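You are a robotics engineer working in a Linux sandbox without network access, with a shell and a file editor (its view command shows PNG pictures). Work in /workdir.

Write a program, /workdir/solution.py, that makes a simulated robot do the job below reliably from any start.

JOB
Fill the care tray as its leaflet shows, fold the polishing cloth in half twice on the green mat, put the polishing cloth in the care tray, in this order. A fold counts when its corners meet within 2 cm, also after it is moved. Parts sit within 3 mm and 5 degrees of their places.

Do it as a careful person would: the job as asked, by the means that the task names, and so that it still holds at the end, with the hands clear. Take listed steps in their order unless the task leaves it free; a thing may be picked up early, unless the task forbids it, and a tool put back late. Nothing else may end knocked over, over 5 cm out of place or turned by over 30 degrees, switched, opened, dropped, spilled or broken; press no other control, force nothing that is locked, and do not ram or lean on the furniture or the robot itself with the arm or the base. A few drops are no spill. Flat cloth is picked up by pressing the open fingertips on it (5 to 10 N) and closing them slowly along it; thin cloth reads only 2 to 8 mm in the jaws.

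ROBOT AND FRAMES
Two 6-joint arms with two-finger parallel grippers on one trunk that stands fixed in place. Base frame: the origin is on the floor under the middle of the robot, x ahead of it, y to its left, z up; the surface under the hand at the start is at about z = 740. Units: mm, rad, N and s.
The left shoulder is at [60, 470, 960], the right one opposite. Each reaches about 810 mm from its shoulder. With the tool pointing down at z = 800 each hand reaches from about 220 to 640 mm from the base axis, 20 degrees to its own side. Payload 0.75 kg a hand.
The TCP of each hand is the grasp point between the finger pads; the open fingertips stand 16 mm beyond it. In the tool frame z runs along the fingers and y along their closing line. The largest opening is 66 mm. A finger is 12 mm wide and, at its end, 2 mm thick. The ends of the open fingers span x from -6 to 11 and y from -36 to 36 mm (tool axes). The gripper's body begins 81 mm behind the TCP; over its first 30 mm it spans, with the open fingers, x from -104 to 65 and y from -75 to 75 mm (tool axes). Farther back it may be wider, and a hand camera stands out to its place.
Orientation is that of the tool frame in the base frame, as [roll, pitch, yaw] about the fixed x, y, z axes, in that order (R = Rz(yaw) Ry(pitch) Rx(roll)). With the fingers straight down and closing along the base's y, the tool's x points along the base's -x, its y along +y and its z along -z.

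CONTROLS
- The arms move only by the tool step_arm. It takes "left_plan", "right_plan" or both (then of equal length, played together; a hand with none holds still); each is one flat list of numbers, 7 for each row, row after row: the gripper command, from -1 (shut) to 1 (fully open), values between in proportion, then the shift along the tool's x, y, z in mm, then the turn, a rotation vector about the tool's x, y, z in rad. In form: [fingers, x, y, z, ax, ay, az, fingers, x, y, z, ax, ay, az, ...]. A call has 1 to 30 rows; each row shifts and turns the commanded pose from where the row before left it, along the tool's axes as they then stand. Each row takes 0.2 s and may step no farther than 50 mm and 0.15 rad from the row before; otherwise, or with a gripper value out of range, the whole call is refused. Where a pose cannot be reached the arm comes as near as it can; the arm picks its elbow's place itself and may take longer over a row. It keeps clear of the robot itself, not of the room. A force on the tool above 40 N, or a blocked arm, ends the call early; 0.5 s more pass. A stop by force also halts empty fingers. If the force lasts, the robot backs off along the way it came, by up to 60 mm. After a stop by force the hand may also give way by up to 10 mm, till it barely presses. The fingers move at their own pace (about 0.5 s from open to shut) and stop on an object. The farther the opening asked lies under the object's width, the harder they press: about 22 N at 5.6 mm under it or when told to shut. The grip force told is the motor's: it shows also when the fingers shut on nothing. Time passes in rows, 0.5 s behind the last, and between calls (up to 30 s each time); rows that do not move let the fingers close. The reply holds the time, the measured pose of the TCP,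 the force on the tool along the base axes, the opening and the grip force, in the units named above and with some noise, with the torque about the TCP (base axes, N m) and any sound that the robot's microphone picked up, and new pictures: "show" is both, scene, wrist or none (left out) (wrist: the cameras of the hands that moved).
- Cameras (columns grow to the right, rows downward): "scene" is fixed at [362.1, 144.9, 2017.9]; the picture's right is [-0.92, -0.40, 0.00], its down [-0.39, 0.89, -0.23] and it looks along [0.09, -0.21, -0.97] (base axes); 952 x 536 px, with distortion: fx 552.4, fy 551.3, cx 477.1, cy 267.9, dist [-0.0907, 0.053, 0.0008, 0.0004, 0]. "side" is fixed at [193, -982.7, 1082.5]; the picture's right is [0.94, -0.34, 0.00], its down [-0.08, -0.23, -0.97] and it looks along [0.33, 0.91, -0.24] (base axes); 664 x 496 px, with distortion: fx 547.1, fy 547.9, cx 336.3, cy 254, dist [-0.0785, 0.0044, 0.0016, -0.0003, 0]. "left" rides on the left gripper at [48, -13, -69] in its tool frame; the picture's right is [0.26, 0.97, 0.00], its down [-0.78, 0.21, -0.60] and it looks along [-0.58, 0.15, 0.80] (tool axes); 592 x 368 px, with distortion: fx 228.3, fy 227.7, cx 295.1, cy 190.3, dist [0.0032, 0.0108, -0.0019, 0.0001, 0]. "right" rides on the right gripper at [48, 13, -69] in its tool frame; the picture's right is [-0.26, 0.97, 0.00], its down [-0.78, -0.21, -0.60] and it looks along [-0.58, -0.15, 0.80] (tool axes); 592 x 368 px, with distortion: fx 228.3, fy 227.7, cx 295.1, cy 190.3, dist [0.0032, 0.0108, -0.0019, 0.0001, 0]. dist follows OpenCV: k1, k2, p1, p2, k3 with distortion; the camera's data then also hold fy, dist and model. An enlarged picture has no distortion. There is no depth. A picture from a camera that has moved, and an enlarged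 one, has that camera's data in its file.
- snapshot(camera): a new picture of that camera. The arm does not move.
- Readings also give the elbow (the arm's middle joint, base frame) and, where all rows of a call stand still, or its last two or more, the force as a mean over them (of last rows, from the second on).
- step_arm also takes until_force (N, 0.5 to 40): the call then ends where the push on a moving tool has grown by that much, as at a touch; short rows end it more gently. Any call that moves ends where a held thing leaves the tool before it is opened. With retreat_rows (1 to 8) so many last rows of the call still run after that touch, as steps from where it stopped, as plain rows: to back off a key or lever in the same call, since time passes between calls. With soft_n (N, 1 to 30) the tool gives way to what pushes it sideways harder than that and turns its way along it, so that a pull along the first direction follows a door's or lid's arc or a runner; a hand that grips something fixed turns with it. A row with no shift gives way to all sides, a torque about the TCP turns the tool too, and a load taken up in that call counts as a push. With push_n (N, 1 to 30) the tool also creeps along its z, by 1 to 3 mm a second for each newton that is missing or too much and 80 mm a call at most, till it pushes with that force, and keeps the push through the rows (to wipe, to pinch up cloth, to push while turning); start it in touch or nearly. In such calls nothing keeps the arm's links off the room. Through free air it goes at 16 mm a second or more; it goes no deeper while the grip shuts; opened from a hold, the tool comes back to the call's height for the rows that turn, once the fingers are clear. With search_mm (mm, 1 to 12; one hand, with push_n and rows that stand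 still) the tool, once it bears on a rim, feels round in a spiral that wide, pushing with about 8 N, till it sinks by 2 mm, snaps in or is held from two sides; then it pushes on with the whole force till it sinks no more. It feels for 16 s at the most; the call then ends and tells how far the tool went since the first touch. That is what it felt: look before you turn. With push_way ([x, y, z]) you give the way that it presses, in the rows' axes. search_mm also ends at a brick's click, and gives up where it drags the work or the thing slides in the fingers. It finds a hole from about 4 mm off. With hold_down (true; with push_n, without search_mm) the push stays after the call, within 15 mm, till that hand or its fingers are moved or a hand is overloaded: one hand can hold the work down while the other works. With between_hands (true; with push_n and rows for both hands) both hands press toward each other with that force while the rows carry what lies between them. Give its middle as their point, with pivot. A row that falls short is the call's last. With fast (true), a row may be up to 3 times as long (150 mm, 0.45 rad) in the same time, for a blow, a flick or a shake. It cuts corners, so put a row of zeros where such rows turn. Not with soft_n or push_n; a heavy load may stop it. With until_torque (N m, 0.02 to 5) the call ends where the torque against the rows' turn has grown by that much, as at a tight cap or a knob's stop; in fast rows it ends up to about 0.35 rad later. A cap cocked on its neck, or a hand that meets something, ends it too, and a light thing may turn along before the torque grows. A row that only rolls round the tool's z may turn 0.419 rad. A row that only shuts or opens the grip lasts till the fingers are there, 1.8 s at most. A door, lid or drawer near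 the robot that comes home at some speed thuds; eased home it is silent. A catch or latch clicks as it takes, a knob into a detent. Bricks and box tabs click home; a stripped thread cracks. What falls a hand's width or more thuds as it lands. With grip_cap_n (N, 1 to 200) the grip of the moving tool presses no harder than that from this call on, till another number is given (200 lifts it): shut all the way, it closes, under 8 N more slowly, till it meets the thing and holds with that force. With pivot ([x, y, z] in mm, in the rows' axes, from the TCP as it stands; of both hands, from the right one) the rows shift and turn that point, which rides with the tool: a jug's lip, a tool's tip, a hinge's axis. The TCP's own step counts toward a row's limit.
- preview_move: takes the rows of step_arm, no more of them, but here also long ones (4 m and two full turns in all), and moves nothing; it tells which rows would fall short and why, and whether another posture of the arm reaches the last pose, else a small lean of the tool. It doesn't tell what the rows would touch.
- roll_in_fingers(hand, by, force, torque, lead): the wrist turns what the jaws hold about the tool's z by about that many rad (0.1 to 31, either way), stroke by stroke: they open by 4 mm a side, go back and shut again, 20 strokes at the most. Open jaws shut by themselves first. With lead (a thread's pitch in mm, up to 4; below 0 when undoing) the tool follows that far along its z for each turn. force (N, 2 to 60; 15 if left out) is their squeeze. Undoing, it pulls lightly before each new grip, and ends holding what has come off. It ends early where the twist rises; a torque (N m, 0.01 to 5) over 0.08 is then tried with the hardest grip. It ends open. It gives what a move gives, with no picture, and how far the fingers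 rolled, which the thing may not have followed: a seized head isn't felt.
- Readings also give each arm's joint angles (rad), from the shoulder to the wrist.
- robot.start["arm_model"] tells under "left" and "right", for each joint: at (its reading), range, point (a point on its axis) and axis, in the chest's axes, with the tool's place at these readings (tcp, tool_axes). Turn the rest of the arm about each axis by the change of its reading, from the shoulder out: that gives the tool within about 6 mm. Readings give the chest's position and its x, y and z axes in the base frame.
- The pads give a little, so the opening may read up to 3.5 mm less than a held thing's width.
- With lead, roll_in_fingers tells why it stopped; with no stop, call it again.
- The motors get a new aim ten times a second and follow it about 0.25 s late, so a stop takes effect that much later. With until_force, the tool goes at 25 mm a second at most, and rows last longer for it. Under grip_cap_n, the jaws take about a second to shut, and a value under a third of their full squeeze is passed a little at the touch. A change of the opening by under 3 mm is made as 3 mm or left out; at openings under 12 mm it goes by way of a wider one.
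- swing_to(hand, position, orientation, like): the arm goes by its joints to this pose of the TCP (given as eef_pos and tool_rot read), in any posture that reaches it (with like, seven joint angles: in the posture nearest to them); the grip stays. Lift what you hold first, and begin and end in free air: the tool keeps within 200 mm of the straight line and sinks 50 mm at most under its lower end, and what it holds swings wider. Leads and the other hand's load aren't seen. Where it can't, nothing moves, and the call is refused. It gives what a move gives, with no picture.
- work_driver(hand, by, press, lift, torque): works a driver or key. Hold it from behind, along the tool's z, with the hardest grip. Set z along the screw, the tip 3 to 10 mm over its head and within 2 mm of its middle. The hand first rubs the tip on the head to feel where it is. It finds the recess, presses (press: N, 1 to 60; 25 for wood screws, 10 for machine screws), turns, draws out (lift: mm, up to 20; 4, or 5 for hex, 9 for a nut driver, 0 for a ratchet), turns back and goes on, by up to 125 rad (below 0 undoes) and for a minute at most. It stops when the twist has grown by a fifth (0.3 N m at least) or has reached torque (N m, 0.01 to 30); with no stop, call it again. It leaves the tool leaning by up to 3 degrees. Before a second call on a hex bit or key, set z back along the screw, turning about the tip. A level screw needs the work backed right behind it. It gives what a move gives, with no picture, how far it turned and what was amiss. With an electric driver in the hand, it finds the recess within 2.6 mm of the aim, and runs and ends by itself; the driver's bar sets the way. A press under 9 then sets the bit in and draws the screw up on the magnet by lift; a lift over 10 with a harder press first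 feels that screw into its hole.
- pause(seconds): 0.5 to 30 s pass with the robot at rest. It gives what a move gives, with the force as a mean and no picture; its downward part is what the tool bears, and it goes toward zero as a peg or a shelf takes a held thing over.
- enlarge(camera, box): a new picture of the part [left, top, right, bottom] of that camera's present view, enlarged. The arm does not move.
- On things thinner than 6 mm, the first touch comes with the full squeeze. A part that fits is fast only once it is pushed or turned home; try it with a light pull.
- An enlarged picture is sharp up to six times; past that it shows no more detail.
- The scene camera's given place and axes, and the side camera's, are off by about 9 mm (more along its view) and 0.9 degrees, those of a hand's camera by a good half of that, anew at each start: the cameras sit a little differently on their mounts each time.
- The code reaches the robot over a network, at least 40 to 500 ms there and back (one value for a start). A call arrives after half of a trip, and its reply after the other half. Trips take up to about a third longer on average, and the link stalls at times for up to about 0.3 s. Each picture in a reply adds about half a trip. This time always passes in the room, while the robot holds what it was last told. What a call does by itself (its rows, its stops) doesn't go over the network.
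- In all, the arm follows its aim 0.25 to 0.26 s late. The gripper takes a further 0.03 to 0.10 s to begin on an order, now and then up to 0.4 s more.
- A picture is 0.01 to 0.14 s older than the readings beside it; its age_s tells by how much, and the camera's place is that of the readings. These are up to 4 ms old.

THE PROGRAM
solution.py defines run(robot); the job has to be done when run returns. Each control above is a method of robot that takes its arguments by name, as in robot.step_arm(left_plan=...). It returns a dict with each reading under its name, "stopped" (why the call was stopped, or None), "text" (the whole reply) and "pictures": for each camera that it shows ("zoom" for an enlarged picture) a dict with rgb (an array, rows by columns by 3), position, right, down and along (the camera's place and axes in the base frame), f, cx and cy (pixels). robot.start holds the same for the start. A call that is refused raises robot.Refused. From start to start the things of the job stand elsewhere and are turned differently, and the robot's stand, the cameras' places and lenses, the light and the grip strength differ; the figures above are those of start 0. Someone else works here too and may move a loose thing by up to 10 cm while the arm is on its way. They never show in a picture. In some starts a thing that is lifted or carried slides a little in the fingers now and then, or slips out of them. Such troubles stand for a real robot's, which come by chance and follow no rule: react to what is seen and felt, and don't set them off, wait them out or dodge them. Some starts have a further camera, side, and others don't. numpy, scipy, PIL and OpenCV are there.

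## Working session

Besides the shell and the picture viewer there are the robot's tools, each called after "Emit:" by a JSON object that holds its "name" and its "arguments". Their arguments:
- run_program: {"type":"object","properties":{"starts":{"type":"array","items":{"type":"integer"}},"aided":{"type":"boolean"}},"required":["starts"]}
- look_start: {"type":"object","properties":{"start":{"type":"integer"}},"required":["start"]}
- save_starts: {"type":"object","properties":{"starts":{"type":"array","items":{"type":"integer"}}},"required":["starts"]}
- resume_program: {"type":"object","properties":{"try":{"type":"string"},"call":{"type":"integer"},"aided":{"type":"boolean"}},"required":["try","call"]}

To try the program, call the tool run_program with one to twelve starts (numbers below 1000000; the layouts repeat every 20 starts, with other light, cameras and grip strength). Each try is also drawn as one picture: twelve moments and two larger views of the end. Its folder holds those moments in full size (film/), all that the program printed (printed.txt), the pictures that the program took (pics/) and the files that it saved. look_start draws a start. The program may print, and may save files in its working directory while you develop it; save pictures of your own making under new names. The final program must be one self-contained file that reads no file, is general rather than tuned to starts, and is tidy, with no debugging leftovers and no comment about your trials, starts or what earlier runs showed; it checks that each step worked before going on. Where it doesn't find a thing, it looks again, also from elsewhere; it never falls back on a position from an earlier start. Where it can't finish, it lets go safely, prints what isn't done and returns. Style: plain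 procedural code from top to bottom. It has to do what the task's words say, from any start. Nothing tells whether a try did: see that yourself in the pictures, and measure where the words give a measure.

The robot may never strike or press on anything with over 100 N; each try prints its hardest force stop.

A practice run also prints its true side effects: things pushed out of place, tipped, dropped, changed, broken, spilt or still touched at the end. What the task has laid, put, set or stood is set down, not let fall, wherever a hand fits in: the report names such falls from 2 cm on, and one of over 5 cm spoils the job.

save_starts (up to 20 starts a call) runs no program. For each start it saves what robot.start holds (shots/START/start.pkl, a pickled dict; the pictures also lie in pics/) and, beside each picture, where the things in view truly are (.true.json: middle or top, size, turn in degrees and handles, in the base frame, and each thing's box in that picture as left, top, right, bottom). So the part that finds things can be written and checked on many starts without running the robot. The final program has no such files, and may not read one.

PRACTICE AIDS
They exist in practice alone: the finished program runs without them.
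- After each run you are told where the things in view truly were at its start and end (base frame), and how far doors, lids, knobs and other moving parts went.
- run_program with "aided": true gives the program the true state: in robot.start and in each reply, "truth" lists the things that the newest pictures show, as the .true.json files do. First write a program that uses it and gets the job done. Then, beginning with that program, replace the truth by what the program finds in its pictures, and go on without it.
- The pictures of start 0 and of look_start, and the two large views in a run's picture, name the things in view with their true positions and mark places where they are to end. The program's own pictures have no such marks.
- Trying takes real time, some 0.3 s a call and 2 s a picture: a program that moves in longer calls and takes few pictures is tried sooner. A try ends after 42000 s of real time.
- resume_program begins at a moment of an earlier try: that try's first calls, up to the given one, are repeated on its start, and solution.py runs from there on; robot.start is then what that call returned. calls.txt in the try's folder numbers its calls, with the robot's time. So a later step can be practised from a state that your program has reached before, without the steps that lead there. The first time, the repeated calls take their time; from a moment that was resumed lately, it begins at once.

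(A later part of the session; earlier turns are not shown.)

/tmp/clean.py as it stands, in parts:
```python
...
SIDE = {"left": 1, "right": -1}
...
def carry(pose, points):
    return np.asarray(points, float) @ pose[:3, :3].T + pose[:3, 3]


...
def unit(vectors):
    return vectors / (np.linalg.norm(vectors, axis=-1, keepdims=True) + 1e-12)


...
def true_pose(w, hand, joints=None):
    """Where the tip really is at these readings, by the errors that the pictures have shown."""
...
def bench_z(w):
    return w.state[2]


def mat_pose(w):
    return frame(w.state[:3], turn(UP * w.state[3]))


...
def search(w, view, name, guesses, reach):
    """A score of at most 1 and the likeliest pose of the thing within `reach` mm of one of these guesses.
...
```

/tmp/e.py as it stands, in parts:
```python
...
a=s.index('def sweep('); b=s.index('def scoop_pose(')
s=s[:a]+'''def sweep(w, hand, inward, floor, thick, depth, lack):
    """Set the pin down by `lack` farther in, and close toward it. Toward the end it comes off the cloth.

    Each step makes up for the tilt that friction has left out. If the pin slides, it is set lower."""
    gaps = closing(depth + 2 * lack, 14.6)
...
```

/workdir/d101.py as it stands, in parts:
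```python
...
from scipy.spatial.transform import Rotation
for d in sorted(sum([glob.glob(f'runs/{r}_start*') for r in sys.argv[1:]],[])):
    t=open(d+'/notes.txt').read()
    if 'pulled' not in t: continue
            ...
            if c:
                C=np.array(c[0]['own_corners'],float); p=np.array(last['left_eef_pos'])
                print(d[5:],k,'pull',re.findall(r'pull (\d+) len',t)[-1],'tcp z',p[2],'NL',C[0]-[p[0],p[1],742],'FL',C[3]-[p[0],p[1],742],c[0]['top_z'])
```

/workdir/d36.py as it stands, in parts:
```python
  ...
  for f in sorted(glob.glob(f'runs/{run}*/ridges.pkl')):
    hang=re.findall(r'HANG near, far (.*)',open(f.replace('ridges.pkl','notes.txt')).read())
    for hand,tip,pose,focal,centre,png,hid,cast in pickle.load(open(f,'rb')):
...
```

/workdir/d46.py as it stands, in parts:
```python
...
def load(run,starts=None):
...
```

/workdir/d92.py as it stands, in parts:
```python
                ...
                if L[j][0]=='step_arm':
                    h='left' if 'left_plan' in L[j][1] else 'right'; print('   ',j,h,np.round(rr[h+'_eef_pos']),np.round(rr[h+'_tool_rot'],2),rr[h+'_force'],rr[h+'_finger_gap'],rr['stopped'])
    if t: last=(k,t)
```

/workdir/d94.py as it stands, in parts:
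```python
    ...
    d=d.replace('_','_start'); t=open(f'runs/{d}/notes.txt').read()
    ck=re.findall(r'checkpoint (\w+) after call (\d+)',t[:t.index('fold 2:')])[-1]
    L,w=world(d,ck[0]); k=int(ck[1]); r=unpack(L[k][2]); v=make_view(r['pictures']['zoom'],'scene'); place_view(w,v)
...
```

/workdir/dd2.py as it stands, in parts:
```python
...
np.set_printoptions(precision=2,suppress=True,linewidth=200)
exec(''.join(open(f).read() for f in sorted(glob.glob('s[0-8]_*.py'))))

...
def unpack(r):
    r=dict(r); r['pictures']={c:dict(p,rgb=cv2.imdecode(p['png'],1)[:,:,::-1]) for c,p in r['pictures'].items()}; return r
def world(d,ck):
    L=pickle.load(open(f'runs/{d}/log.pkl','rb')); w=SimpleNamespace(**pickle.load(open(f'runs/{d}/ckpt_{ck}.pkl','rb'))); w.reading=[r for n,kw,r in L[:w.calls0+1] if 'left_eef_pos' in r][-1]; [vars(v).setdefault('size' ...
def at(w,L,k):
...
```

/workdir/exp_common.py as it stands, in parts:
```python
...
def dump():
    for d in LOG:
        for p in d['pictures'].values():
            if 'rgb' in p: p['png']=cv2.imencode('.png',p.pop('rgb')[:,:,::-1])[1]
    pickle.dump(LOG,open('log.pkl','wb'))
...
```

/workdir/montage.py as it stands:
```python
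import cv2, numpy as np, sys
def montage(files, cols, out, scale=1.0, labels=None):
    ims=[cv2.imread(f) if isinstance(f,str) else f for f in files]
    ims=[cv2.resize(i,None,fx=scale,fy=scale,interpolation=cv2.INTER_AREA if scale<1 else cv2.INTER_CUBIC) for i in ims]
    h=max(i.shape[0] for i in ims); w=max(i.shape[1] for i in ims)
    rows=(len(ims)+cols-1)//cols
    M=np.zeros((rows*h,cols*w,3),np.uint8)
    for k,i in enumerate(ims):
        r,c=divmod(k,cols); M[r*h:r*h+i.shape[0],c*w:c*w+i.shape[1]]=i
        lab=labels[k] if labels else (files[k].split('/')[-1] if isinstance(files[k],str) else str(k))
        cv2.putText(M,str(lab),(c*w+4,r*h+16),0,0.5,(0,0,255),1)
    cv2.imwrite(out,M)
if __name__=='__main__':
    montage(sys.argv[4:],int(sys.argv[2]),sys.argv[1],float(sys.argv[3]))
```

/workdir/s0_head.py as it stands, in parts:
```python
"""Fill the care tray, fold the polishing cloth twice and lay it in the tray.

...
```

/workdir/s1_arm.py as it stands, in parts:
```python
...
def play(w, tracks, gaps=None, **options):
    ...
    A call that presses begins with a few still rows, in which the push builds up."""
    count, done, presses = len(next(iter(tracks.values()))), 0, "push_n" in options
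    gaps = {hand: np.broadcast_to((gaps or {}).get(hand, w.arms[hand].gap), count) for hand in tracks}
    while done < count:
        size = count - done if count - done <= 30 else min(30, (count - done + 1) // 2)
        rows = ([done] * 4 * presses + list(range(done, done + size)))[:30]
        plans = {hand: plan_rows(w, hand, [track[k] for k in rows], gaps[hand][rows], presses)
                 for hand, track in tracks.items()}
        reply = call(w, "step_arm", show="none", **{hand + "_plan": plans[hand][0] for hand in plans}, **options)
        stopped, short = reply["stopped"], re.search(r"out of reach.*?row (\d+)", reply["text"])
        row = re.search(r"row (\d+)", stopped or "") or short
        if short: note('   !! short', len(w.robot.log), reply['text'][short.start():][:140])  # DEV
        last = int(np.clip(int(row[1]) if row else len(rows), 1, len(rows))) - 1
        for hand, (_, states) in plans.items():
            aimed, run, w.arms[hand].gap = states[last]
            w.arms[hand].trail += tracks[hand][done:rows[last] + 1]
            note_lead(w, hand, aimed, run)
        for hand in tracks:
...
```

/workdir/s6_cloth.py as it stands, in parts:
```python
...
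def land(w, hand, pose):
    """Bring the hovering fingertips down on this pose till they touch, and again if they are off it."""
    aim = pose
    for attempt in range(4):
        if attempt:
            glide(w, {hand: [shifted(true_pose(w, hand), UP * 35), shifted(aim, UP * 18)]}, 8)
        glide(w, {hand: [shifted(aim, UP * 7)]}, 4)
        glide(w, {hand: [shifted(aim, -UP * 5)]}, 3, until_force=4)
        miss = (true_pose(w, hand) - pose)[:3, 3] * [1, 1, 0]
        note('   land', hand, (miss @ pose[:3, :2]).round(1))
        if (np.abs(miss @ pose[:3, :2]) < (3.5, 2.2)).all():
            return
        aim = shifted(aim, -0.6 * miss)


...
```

View /workdir/v/a.png

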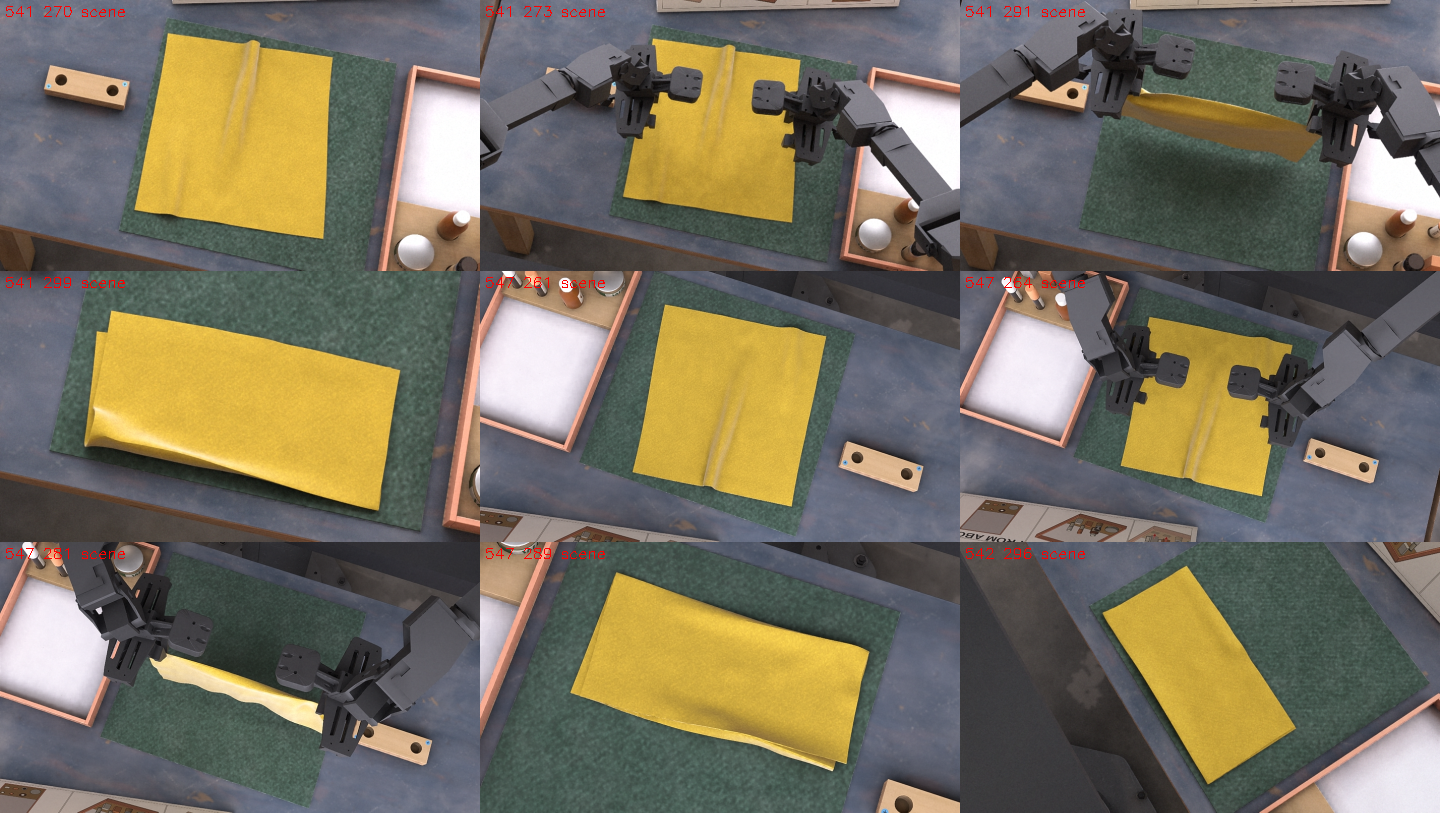

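```bash
cd /workdir && cat dd2.py | head -40; cat > d103.py <<'E'
import sys,pickle,glob,re,numpy as np,types
src=''.join(open(f).read() for f in sorted(glob.glob('s[0-8]_*.py'))); G={'note':lambda *a:None}; exec(src,G); g=types.SimpleNamespace(**G)
out=[]
for d in sorted(sum([glob.glob(f'runs/{r}_start*') for r in sys.argv[1:]],[])):
    try:
        t=open(d+'/notes.txt').read(); h=eval(re.search(r'HANG near, far (.*)',t)[1])
        ck=re.findall(r'checkpoint (\w+) after call (\d+)',t[:t.index('plan [')])[-1]
        w=types.SimpleNamespace(**pickle.load(open(f'{d}/ckpt_{ck[0]}.pkl','rb'))); L=pickle.load(open(d+'/log.pkl','rb'))
    except Exception as e: continue
    C=None; seen=set(); last=None
    for k in range(int(ck[1]),len(L)):
        n,kw,r=L[k]
        c=[x for x in r.get('truth',[]) if x['name']=='polishing cloth']
        if c and not seen and r['pictures']: C=g.carry(g.mat_pose(w),np.array(c[0]['own_corners'],float)-w.true_mat+[0,0,2])
        if n=='step_arm' and kw.get('push_n')==9.0:
            hand='left' if 'left_plan' in kw else 'right'
            if hand in seen: continue
            seen.add(hand); a,b=(C[0],C[3]) if hand=='left' else (C[1],C[2]); mid=(a+b)/2; far=g.unit(b-a); inw=np.cross(far,g.UP)*g.SIDE[hand]
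            P=[]
            for rr in (last,r,L[k+1][2]):
                w.reading=rr; p=g.true_pose(w,hand); P.append(((p[:3,3]-mid)@far,(p[:3,3]-mid)@inw,p[2,3]-g.bench_z(w),np.degrees(np.arcsin(p[2,1])),np.degrees(np.arcsin(abs(p[:3,1]@inw))),np.degrees(np.arccos(-p[2,2]))))
            hh=h[:2] if hand=='left' else h[2:]
            out.append((hand,P[0][0],f"{d[5:8]}_{d[-3:]} {hand[0]} along {P[0][0]:4.1f} {P[1][0]:4.1f} {P[2][0]:4.1f} in {P[0][1]:4.1f} {P[1][1]:4.1f} {P[2][1]:4.1f} z {P[0][2]:3.1f} {P[1][2]:3.1f} {P[2][2]:3.1f} roll {P[0][3]:4.1f} {P[1][3]:4.1f} lean {P[0][5]:.0f} hang {hh} {'<<<' if abs(hh[0]-hh[1])>6 else ''}",P))
        if 'left_eef_pos' in r: last=r
        if len(seen)==2: break
pickle.dump(out,open('v/pinches.pkl','wb'))
for hand in ('left','right'):
    R=sorted(x for x in out if x[0]==hand); A=np.array([x[3] for x in R]); print(hand,len(R)); print(A.mean(0).round(1)); print(A.std(0).round(1))
    for i,x in enumerate(R):
        if i<4 or i>=len(R)-4 or '<<<' in x[2]: print(x[2])
E
timeout 570 python3 d103.py 096 098 104 108 116 121
```

```text
import pickle,glob,sys,numpy as np,cv2
from montage import montage
np.set_printoptions(precision=2,suppress=True,linewidth=200)
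exec(''.join(open(f).read() for f in sorted(glob.glob('s[0-8]_*.py'))))

_make_view = make_view
def make_view(picture, name):
    v = _make_view(picture, name); v.rgb = np.ascontiguousarray(picture["rgb"][:, :, :3]); return v
note=print; _state=lambda *a:''
def unpack(r):
    r=dict(r); r['pictures']={c:dict(p,rgb=cv2.imdecode(p['png'],1)[:,:,::-1]) for c,p in r['pictures'].items()}; return r
def world(d,ck):
    L=pickle.load(open(f'runs/{d}/log.pkl','rb')); w=SimpleNamespace(**pickle.load(open(f'runs/{d}/ckpt_{ck}.pkl','rb'))); w.reading=[r for n,kw,r in L[:w.calls0+1] if 'left_eef_pos' in r][-1]; [vars(v).setdefault('size',np.array(v.hidden.shape[::-1])) for v in w.lenses.values()]; return L,w
def at(w,L,k):
    "make the next look() return call k"
    w.reading=[r for n,kw,r in L[:k] if 'left_eef_pos' in r][-1]; w.robot=SimpleNamespace(enlarge=lambda **kw:unpack(L[k][2]),snapshot=lambda **kw:unpack(L[k][2]),log=[])
def truth(r): return {t['name'].replace('touch up ','').replace('filler ','')+('_top' if 'top' in t else ''):t for t in r.get('truth',[])}
def draw(w,view,name,pose,im=None,col=(0,0,255)):
    im=view.rgb[:,:,::-1].copy() if im is None else im
    for p in project(view,carry(pose,visible_outline(w,view,name,pose)[:,0])): cv2.circle(im,tuple(int(v) for v in p),1,col,-1)
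    return im
left 61
[[ 0.4 23.9  6.3  0.   1.7 17.9]
 [-0.7 25.9  6.1  0.7  1.8 18.8]
 [-1.6 24.7  6.3  0.4  1.6 18.3]]
[[1.3 1.6 0.7 0.2 0.5 4.5]
 [1.9 1.8 0.7 0.3 0.6 4.7]
 [1.8 1.9 0.7 0.4 0.6 4.6]]
104_466 l along -2.0 -5.3 -6.0 in 23.1 25.7 24.0 z 4.8 5.0 5.2 roll -0.1  0.7 lean 16 hang [132, 130] 
104_473 l along -1.9 -3.0 -4.5 in 23.8 25.9 24.1 z 6.1 6.1 6.3 roll  0.0  0.7 lean 16 hang [134, 133] 
116_517 l along -1.8 -2.1 -3.1 in 22.7 25.9 24.0 z 6.2 5.8 6.0 roll -0.2  1.1 lean 16 hang [132, 130] 
104_468 l along -1.7 -2.8 -1.7 in 23.9 26.7 26.1 z 7.0 6.7 6.5 roll  0.1  0.8 lean 16 hang [134, 131] 
121_541 l along -1.7 -4.9 -5.4 in 23.9 24.0 23.1 z 6.1 6.0 6.0 roll -0.0  0.7 lean 20 hang [116, 130] <<<
108_505 l along  2.5  2.0  1.1 in 24.0 25.2 23.6 z 5.9 5.8 6.0 roll  0.3  0.4 lean 16 hang [134, 133] 
121_550 l along  2.5  1.4  0.5 in 24.1 26.8 25.6 z 6.3 6.3 6.5 roll  0.1  0.8 lean 16 hang [133, 129] 
098_414 l along  2.6  1.3  0.3 in 26.8 29.7 27.9 z 6.0 5.8 6.4 roll  0.2  1.2 lean 16 hang [133, 132] 
121_547 l along  3.0  2.6  2.0 in 22.4 22.0 21.2 z 6.6 6.8 6.8 roll  0.3  0.6 lean 16 hang [147, 110] <<<
right 61
[[ 0.9 22.2  6.9 -0.1  3.1 17.3]
 [-0.2 24.1  6.  -1.   3.2 18.3]
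 [-1.2 22.9  6.2 -0.6  3.  17.8]]
[[1.5 1.4 2.3 0.2 0.3 2.1]
 [1.8 1.6 0.7 0.3 0.3 2.3]
 [1.7 1.6 0.7 0.4 0.3 2.2]]
116_517 r along -2.2 -0.9 -2.8 in 23.2 24.4 22.7 z 5.4 5.3 5.4 roll  0.4 -0.8 lean 16 hang [133, 131] 
116_521 r along -1.9  0.5 -1.3 in 21.0 22.4 21.6 z 6.9 7.0 7.3 roll  0.2 -0.8 lean 16 hang [134, 132] 
104_470 r along -1.8 -5.1 -6.4 in 25.5 27.0 24.9 z 5.8 5.8 5.7 roll -0.1 -0.9 lean 20 hang [133, 131] 
108_503 r along -1.6  1.2 -1.0 in 22.8 23.8 21.8 z 7.1 6.7 7.1 roll -0.0 -1.3 lean 20 hang [134, 134] 
121_544 r along  2.9  1.9  1.1 in 22.0 25.3 23.9 z 6.2 5.8 6.1 roll -0.3 -1.3 lean 16 hang [134, 132] 
121_560 r along  3.1  0.5 -0.6 in 22.2 24.7 23.9 z 6.5 6.2 6.4 roll -0.1 -1.1 lean 16 hang [134, 133] 
098_417 r along  3.3  0.6 -0.5 in 23.6 25.5 24.1 z 5.9 5.8 5.8 roll -0.3 -0.6 lean 16 hang [133, 131] 
098_414 r along  3.7  0.6  0.1 in 20.7 24.1 23.7 z 5.9 5.6 5.9 roll -0.4 -1.2 lean 20 hang [134, 132] 
```

```bash
cd /workdir; cat > d104.py <<'E'
import glob,re,sys,numpy as np
R=[]
for d in sorted(sum([glob.glob(f'runs/{r}_start*') for r in sys.argv[1:]],[])):
    try: t=open(d+'/notes.txt').read()
    except: continue
    if 'layers' not in t or 'fold 2:' not in t: continue
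    pre=t[:t.index('laid')]; post=t[t.index('laid'):]
    O0=np.array(eval(re.findall(r'cloth (\[\[.*\]\])',pre)[-1])); O1=np.array(eval(re.findall(r'cloth (\[\[.*\]\])',post)[1]))
    C=np.array(eval(re.search(r'corner (\[\[.*\]\])',post)[1])); lay=re.search(r'layers \[(.*?)\] (\S+) overhang (\S+) shift \[(.*?)\] apart (\S+)',post)
    true=min(C[1,1],C[2,1])-C[:,1].min()
    R.append((true,f"{d[5:8]}_{d[-3:]} true oh {true} corner moved {(O1-O0)[2]} near {(O1-O0)[1]} y NL,NR,FR,FL {C[:,1]} top [{lay[1]}] sec {lay[2]} mid oh {lay[3]} sh [{lay[4]}]",-(O1-O0)[2,1]))
R.sort()
z=[r[2] for r in R if r[0]==0]; print(len(z),'with no overshoot: corner moved out by',np.mean(z).round(1),np.std(z).round(1),min(z),max(z))
for r in R:
    if r[0]>0: print(re.sub(' +',' ',r[1]))
E
python3 d104.py 098 104 108 109 114 115 116 117 121; for d in 076_start125 082_start171; do grep -E "land|!!|HANG|FOLD1" runs/$d/notes.txt | tail -12 | cut -c1-70 | tr '\n' ';'; echo; done; ls runs | grep 074
```

```text
41 with no overshoot: corner moved out by -1.5 1.1 -5 0
108_501 true oh 1 corner moved [-2 -2] near [-1 2] y NL,NR,FR,FL [8 3 4 2] top [-3.25 5.05] sec 0 mid oh -1.1 sh [ 0. -2.]
109_413 true oh 1 corner moved [0 1] near [0 1] y NL,NR,FR,FL [6 2 4 1] top [-5. 6.05] sec 0 mid oh -1.5 sh [ 0. -2.]
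116_521 true oh 1 corner moved [-1 1] near [-1 2] y NL,NR,FR,FL [12 2 4 1] top [-0.25 10.3 ] sec 0 mid oh 0 sh [ 0. -4.]
121_544 true oh 1 corner moved [0 1] near [-1 2] y NL,NR,FR,FL [7 2 3 1] top [-5.75 7.55] sec 0 mid oh 0 sh [ 0. -3.]
121_547 true oh 1 corner moved [0 2] near [-1 2] y NL,NR,FR,FL [24 1 13 0] top [-20. 23.8] sec 0 mid oh 0 sh [ 12. -11.]
121_550 true oh 1 corner moved [1 3] near [0 1] y NL,NR,FR,FL [8 2 4 1] top [-11.25 6.8 ] sec 0.2 mid oh 0 sh [ 3. -3.]
121_553 true oh 1 corner moved [0 2] near [0 2] y NL,NR,FR,FL [8 3 3 2] top [-5. 8.8] sec 0 mid oh 0 sh [ 0. -3.]
121_556 true oh 1 corner moved [1 2] near [-1 3] y NL,NR,FR,FL [8 3 3 2] top [-6.5 8.3] sec 0 mid oh 0 sh [ 0. -3.]
104_473 true oh 2 corner moved [1 2] near [-2 3] y NL,NR,FR,FL [7 3 3 1] top [-4.25 5.8 ] sec 0 mid oh -1.8 sh [ 0. -2.]
109_503 true oh 2 corner moved [-1 -2] near [0 0] y NL,NR,FR,FL [5 3 4 1] top [-4.25 3.8 ] sec 0 mid oh -0.6 sh [ 0. -1.]
121_540 true oh 3 corner moved [ 3 -2] near [0 0] y NL,NR,FR,FL [7 6 4 1] top [0. 5.3] sec 0 mid oh 2.8 sh [0 0]
121_545 true oh 3 corner moved [-1 0] near [0 0] y NL,NR,FR,FL [7 4 4 1] top [-3. 6.3] sec 0 mid oh 0 sh [ 0. -2.]
104_461 true oh 4 corner moved [0 1] near [-2 3] y NL,NR,FR,FL [18 5 13 1] top [-10.75 16.3 ] sec 0 mid oh -3.0 sh [ 3. -7.]
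104_464 true oh 4 corner moved [0 2] near [0 2] y NL,NR,FR,FL [8 5 6 1] top [-4.5 6.55] sec 0 mid oh -2.0 sh [ 0. -2.]
121_541 true oh 8 corner moved [5 3] near [-1 10] y NL,NR,FR,FL [19 18 12 4] top [-21.25 20.55] sec 0 mid oh 0 sh [13. -9.]
121_548 true oh 8 corner moved [-4 -6] near [-5 2] y NL,NR,FR,FL [18 9 15 1] top [-4.75 16.55] sec 0 mid oh 0 sh [ 0. -7.]
109_507 true oh 9 corner moved [3 5] near [ 2 -3] y NL,NR,FR,FL [28 10 16 1] top [-28.25 34.05] sec 0.5 mid oh -1.3 sh [ 20. -16.]
   land left [-2.3  2.5];   land left [ 1.1 -0.2];   !! 59 stopped in row 12 (left hand): the held thing left the tool; ;   land right [-2.3 -1.9];   !! 64 stopped in row 12 (right hand): the held thing left the tool;;   HANG near, far [117, 133, 134, 132];FOLD1 gaps 23 5 [-22, 6, 0] [1, 5, -2] top 768.0;   land left [-0.3 -1.5];FOLD1 gaps 23 4 [-18, -14, 0] [0, 3, -2] top 768.0;   land right [-1.8  1.4];   !! 99 stopped in row 16 (right hand): the held thing left the tool;;
   land left [ 0.6 -0.4];   land right [-0.8 -4.9];   land right [0.3 1.8];   !! 285 stopped in row 12 (right hand): the held thing left the tool;   HANG near, far [131, 129, 114, 128];FOLD1 gaps 8 24 [-2, -8, -2] [-23, -7, 1] top 763.0;   land left [-2.8 -2.1];FOLD1 gaps 13 27 [-4, -10, 7] [-24, -13, 1] top 764.0;   land right [-3.7  2.5];   land right [ 3.3 -2.5];   land right [0.7 0.6];   !! 333 stopped in row 17 (right hand): the held thing left the tool;
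074_start105
```

```bash
cd /workdir && python3 - <<'E'
import glob,pickle,cv2,numpy as np,re
from montage import montage
ims=[];lab=[]
ds=sorted(glob.glob('runs/085_*/ridges.pkl'),key=lambda d:'184' not in d)
for d in ds[:4]:
    for r in pickle.load(open(d,'rb'))[:2]:
        im=cv2.imdecode(r[5],1)[:,:,::-1]; ims.append(cv2.resize(im,(380,236),interpolation=cv2.INTER_AREA)); lab.append(d[14:17]+' '+r[0])
montage(ims,4,'v/a.png',labels=lab)
n=m=0; sk={0:[],1:[]}
P={(x[2][:7],x[0]):x[3] for x in pickle.load(open('v/pinches.pkl','rb'))}
for (d,hand),p in P.items():
    t=open(f'runs/{d[:3]}_start{d[4:]}/notes.txt').read(); b=t[t.index('plan ['):t.index('HANG')]
    k=b.count('land '+hand); sk[k>1].append((p[0][0],p[1][0]-p[0][0],p[1][0],p[2][0]))
for k in sk: print('relanded',k,len(sk[k]),np.mean(sk[k],0).round(1),np.std(sk[k],0).round(1))
E
```

```text
relanded 0 86 [ 0.9 -1.3 -0.4 -1.3] [1.3 1.8 1.8 1.6]
relanded 1 36 [ 0.1 -0.8 -0.7 -1.7] [1.4 1.7 2.1 2. ]
```

View /workdir/v/a.png

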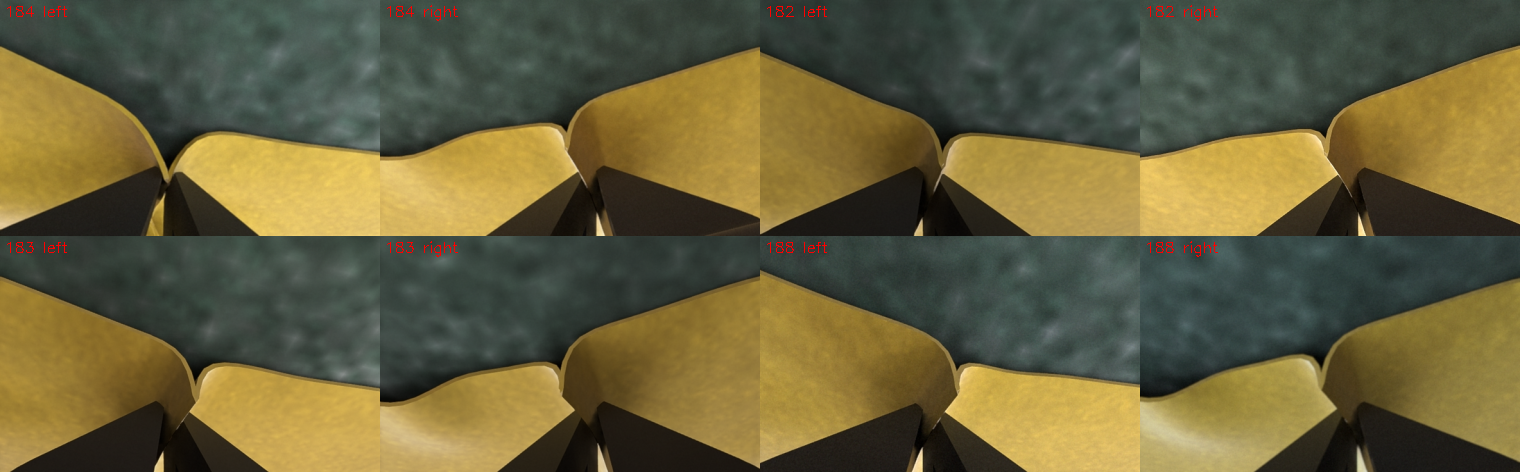

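```bash
cd /workdir && cat > d105.py <<'E'
import sys,pickle,glob,re,numpy as np,types
np.set_printoptions(precision=1,suppress=True,linewidth=170)
src=''.join(open(f).read() for f in sorted(glob.glob('s[0-8]_*.py'))); G={'note':lambda *a:None}; exec(src,G); g=types.SimpleNamespace(**G)
out=[]
for d in sorted(sum([glob.glob(f'runs/{r}_start*') for r in sys.argv[1:]],[])):
    try:
        t=open(d+'/notes.txt').read()
        ck=re.findall(r'checkpoint (\w+) after call (\d+)',t[:t.index('plan [')])[-1]
        w=types.SimpleNamespace(**pickle.load(open(f'{d}/ckpt_{ck[0]}.pkl','rb'))); L=pickle.load(open(d+'/log.pkl','rb'))
    except Exception as e: continue
    lands=re.findall(r'land (\w+) \[(.*?)\]',t[t.index('plan ['):t.index('HANG')]); i=0; prev=None
    for k in range(int(ck[1]),len(L)):
        n,kw,r=L[k]
        if i>=len(lands): break
        if n=='step_arm' and kw.get('until_force')==4:
            hand=lands[i][0]; miss=np.array(lands[i][1].split(),float); first=prev!=hand; prev=hand; i+=1
            P=[]
            for rr in (L[k-2][2] if 'left_eef_pos' in L[k-2][2] else L[k-3][2],L[k-1][2],r):
                w.reading=rr; P.append(g.true_pose(w,hand))
            loc=lambda p:np.r_[((p-P[2])[:3,3]*[1,1,0])@P[2][:3,:2]+miss,p[2,3]-g.bench_z(w)]
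            out.append((d[5:],hand,first,loc(P[0]),loc(P[1]),loc(P[2]),re.search(r'row (\d+)',r['stopped'] or 'row 0')[1],len(kw[hand+'_plan'])//7))
pickle.dump(out,open('v/lands.pkl','wb'))
for hand in ('left','right'):
  for first in (True,False):
    A=np.array([np.r_[x[3:6]] for x in out if x[1]==hand and x[2]==first]); print(hand,first,len(A)); print(' mean',A.mean(0)); print(' sd  ',A.std(0),' sd of last leg',(A[:,6:8]-A[:,3:5]).std(0),'corr y',np.corrcoef(A[:,4],A[:,7])[0,1].round(2))
for x in out:
    if x[0] in('121_start541','121_start547'): print(x)
E
timeout 570 python3 d105.py 096 098 104 108 116 121
```

```text
left True 61
 mean [-0.2  1.3 23.  -1.   1.5 12.4 -0.9  0.9  6.3]
 sd   [1.5 1.7 1.2 1.2 1.9 2.1 1.  1.5 0.7]  sd of last leg [1.4 1.8] corr y 0.45
left False 20
 mean [ 0.1  0.7 28.6  1.2 -1.3 10.7  0.6 -0.9  5.9]
 sd   [1.3 1.6 1.8 1.2 1.4 1.6 1.  1.5 0.3]  sd of last leg [0.9 1.2] corr y 0.64
right True 61
 mean [-0.3  0.3 20.1 -0.3 -1.6 16.2 -0.1 -1.5  7.2]
 sd   [1.8 1.9 1.7 1.3 1.6 1.8 1.2 1.6 2.8]  sd of last leg [1.  1.3] corr y 0.63
right False 26
 mean [ 0.6  0.3 28.2  0.8  1.8 10.3  0.   0.9  6.3]
 sd   [1.5 2.  3.3 1.2 2.1 1.9 1.2 1.5 0.8]  sd of last leg [1.2 2. ] corr y 0.45
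('121_start541', 'left', True, array([-1. ,  0.6, 23.4]), array([-0.1,  0.8, 11.2]), array([-1.9,  2.9,  6.3]), '7', 7)
('121_start541', 'left', False, array([ 0.7, -2. , 26.8]), array([ 0.6, -2.2, 10.9]), array([ 0.3, -2.4,  5.9]), '5', 7)
('121_start541', 'left', False, array([-0.7, -0.9, 26.8]), array([ 2.3, -3.4,  9.2]), array([ 0.4, -1.1,  6.1]), '5', 6)
('121_start541', 'right', True, array([-0.2, -1.6, 22. ]), array([-0.8, -2.7, 17.8]), array([-0.8, -0.8,  6.4]), '8', 9)
('121_start547', 'left', True, array([-2.7, -2.4, 23. ]), array([ 0.7,  1.4, 11.7]), array([-0.4,  2.2,  6.6]), '6', 7)
('121_start547', 'right', True, array([-0.8,  2.1, 21.9]), array([-1.6, -2.6, 16.6]), array([-1.6, -3.5,  6.3]), '9', 9)
('121_start547', 'right', False, array([ 3.4,  1.4, 29.2]), array([ 0.3,  1.8, 11.6]), array([1.5, 4. , 6.6]), '5', 7)
('121_start547', 'right', False, array([-2.7, -3.4, 30.2]), array([ 0.6, -0.9, 10.5]), array([ 0.8, -0.3,  6.3]), '5', 6)
```

```bash
cd /workdir && ls runs/085_start184 runs/082_start171 runs/076_start125 | grep -E "pkl|runs" | tr '\n' ' '; sed -i 's/kw.get(.push_n.)==9.0/kw.get("push_n")==9.0/' d103.py; sed "s/if i<4 or i>=len(R)-4 or/if i<2 or i>=len(R)-2 or/; s#v/pinches.pkl#v/pinches_old.pkl#" d103.py > d103b.py; timeout 570 python3 d103b.py 076 082 085 090 2>&1 | tail -30
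```

```text
runs/076_start125: ckpt_fold1.pkl ckpt_fold2.pkl ckpt_survey.pkl log.pkl runs/082_start171: ckpt_step1.pkl ckpt_step10.pkl ckpt_step11.pkl ckpt_step2.pkl ckpt_step3.pkl ckpt_step4.pkl ckpt_step5.pkl ckpt_step6.pkl ckpt_step7.pkl ckpt_step8.pkl ckpt_step9.pkl log.pkl runs/085_start184: ckpt_fold1.pkl ckpt_fold2.pkl ckpt_smooth.pkl ckpt_survey.pkl log.pkl ridges.pkl left 38
[[ 0.3 21.3  6.4  0.   1.5 16.9]
 [-0.8 23.3  6.1  0.6  1.6 17.7]
 [-1.  22.5  6.3  0.5  1.5 17.4]]
[[1.4 3.4 0.6 0.2 0.3 3.3]
 [1.8 3.6 0.5 0.3 0.4 3.5]
 [1.9 3.6 0.5 0.4 0.4 3.6]]
085_184 l along -3.0 -3.2 -1.9 in 21.2 24.7 25.0 z 6.0 5.9 6.1 roll -0.1  0.7 lean 16 hang [114, 132] <<<
076_121 l along -2.8 -4.8 -5.6 in 20.2 22.2 20.1 z 6.5 6.4 6.4 roll -0.0  0.5 lean 20 hang [134, 131] 
076_125 l along  0.4 -1.7 -0.6 in 21.7 23.3 23.4 z 6.0 6.1 6.0 roll -0.1  0.5 lean 16 hang [117, 133] <<<
076_130 l along  2.5  2.3  0.4 in 23.5 24.1 22.9 z 6.2 6.1 6.3 roll  0.3  0.7 lean 16 hang [133, 131] 
076_123 l along  2.6  2.7  3.5 in 23.9 25.8 26.2 z 6.4 6.2 6.2 roll  0.1  0.6 lean 16 hang [133, 130] 
right 38
[[ 0.7 20.   6.7 -0.1  3.1 17.2]
 [-0.5 21.7  6.2 -0.7  3.2 18. ]
 [-1.  20.8  6.4 -0.5  3.1 17.6]]
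[[1.6 4.  1.3 0.2 0.3 1.7]
 [2.2 3.8 0.4 0.3 0.3 1.9]
 [2.2 4.  0.4 0.4 0.4 1.8]]
082_175 r along -2.9 -7.8 -8.0 in 13.0 13.9 13.7 z 6.2 6.0 6.2 roll  0.3 -0.3 lean 20 hang [134, 132] 
082_171 r along -2.3 -2.3 -1.1 in 13.3 15.8 16.3 z 6.5 6.7 6.7 roll -0.1 -0.6 lean 16 hang [114, 128] <<<
076_127 r along  2.9  2.8  2.8 in 23.2 25.1 23.6 z 6.4 6.3 6.4 roll -0.5 -1.2 lean 16 hang [134, 132] 
082_168 r along  3.4  0.7  2.1 in 13.9 14.5 14.0 z 5.8 5.9 5.7 roll -0.1 -0.5 lean 20 hang [133, 132] 
```

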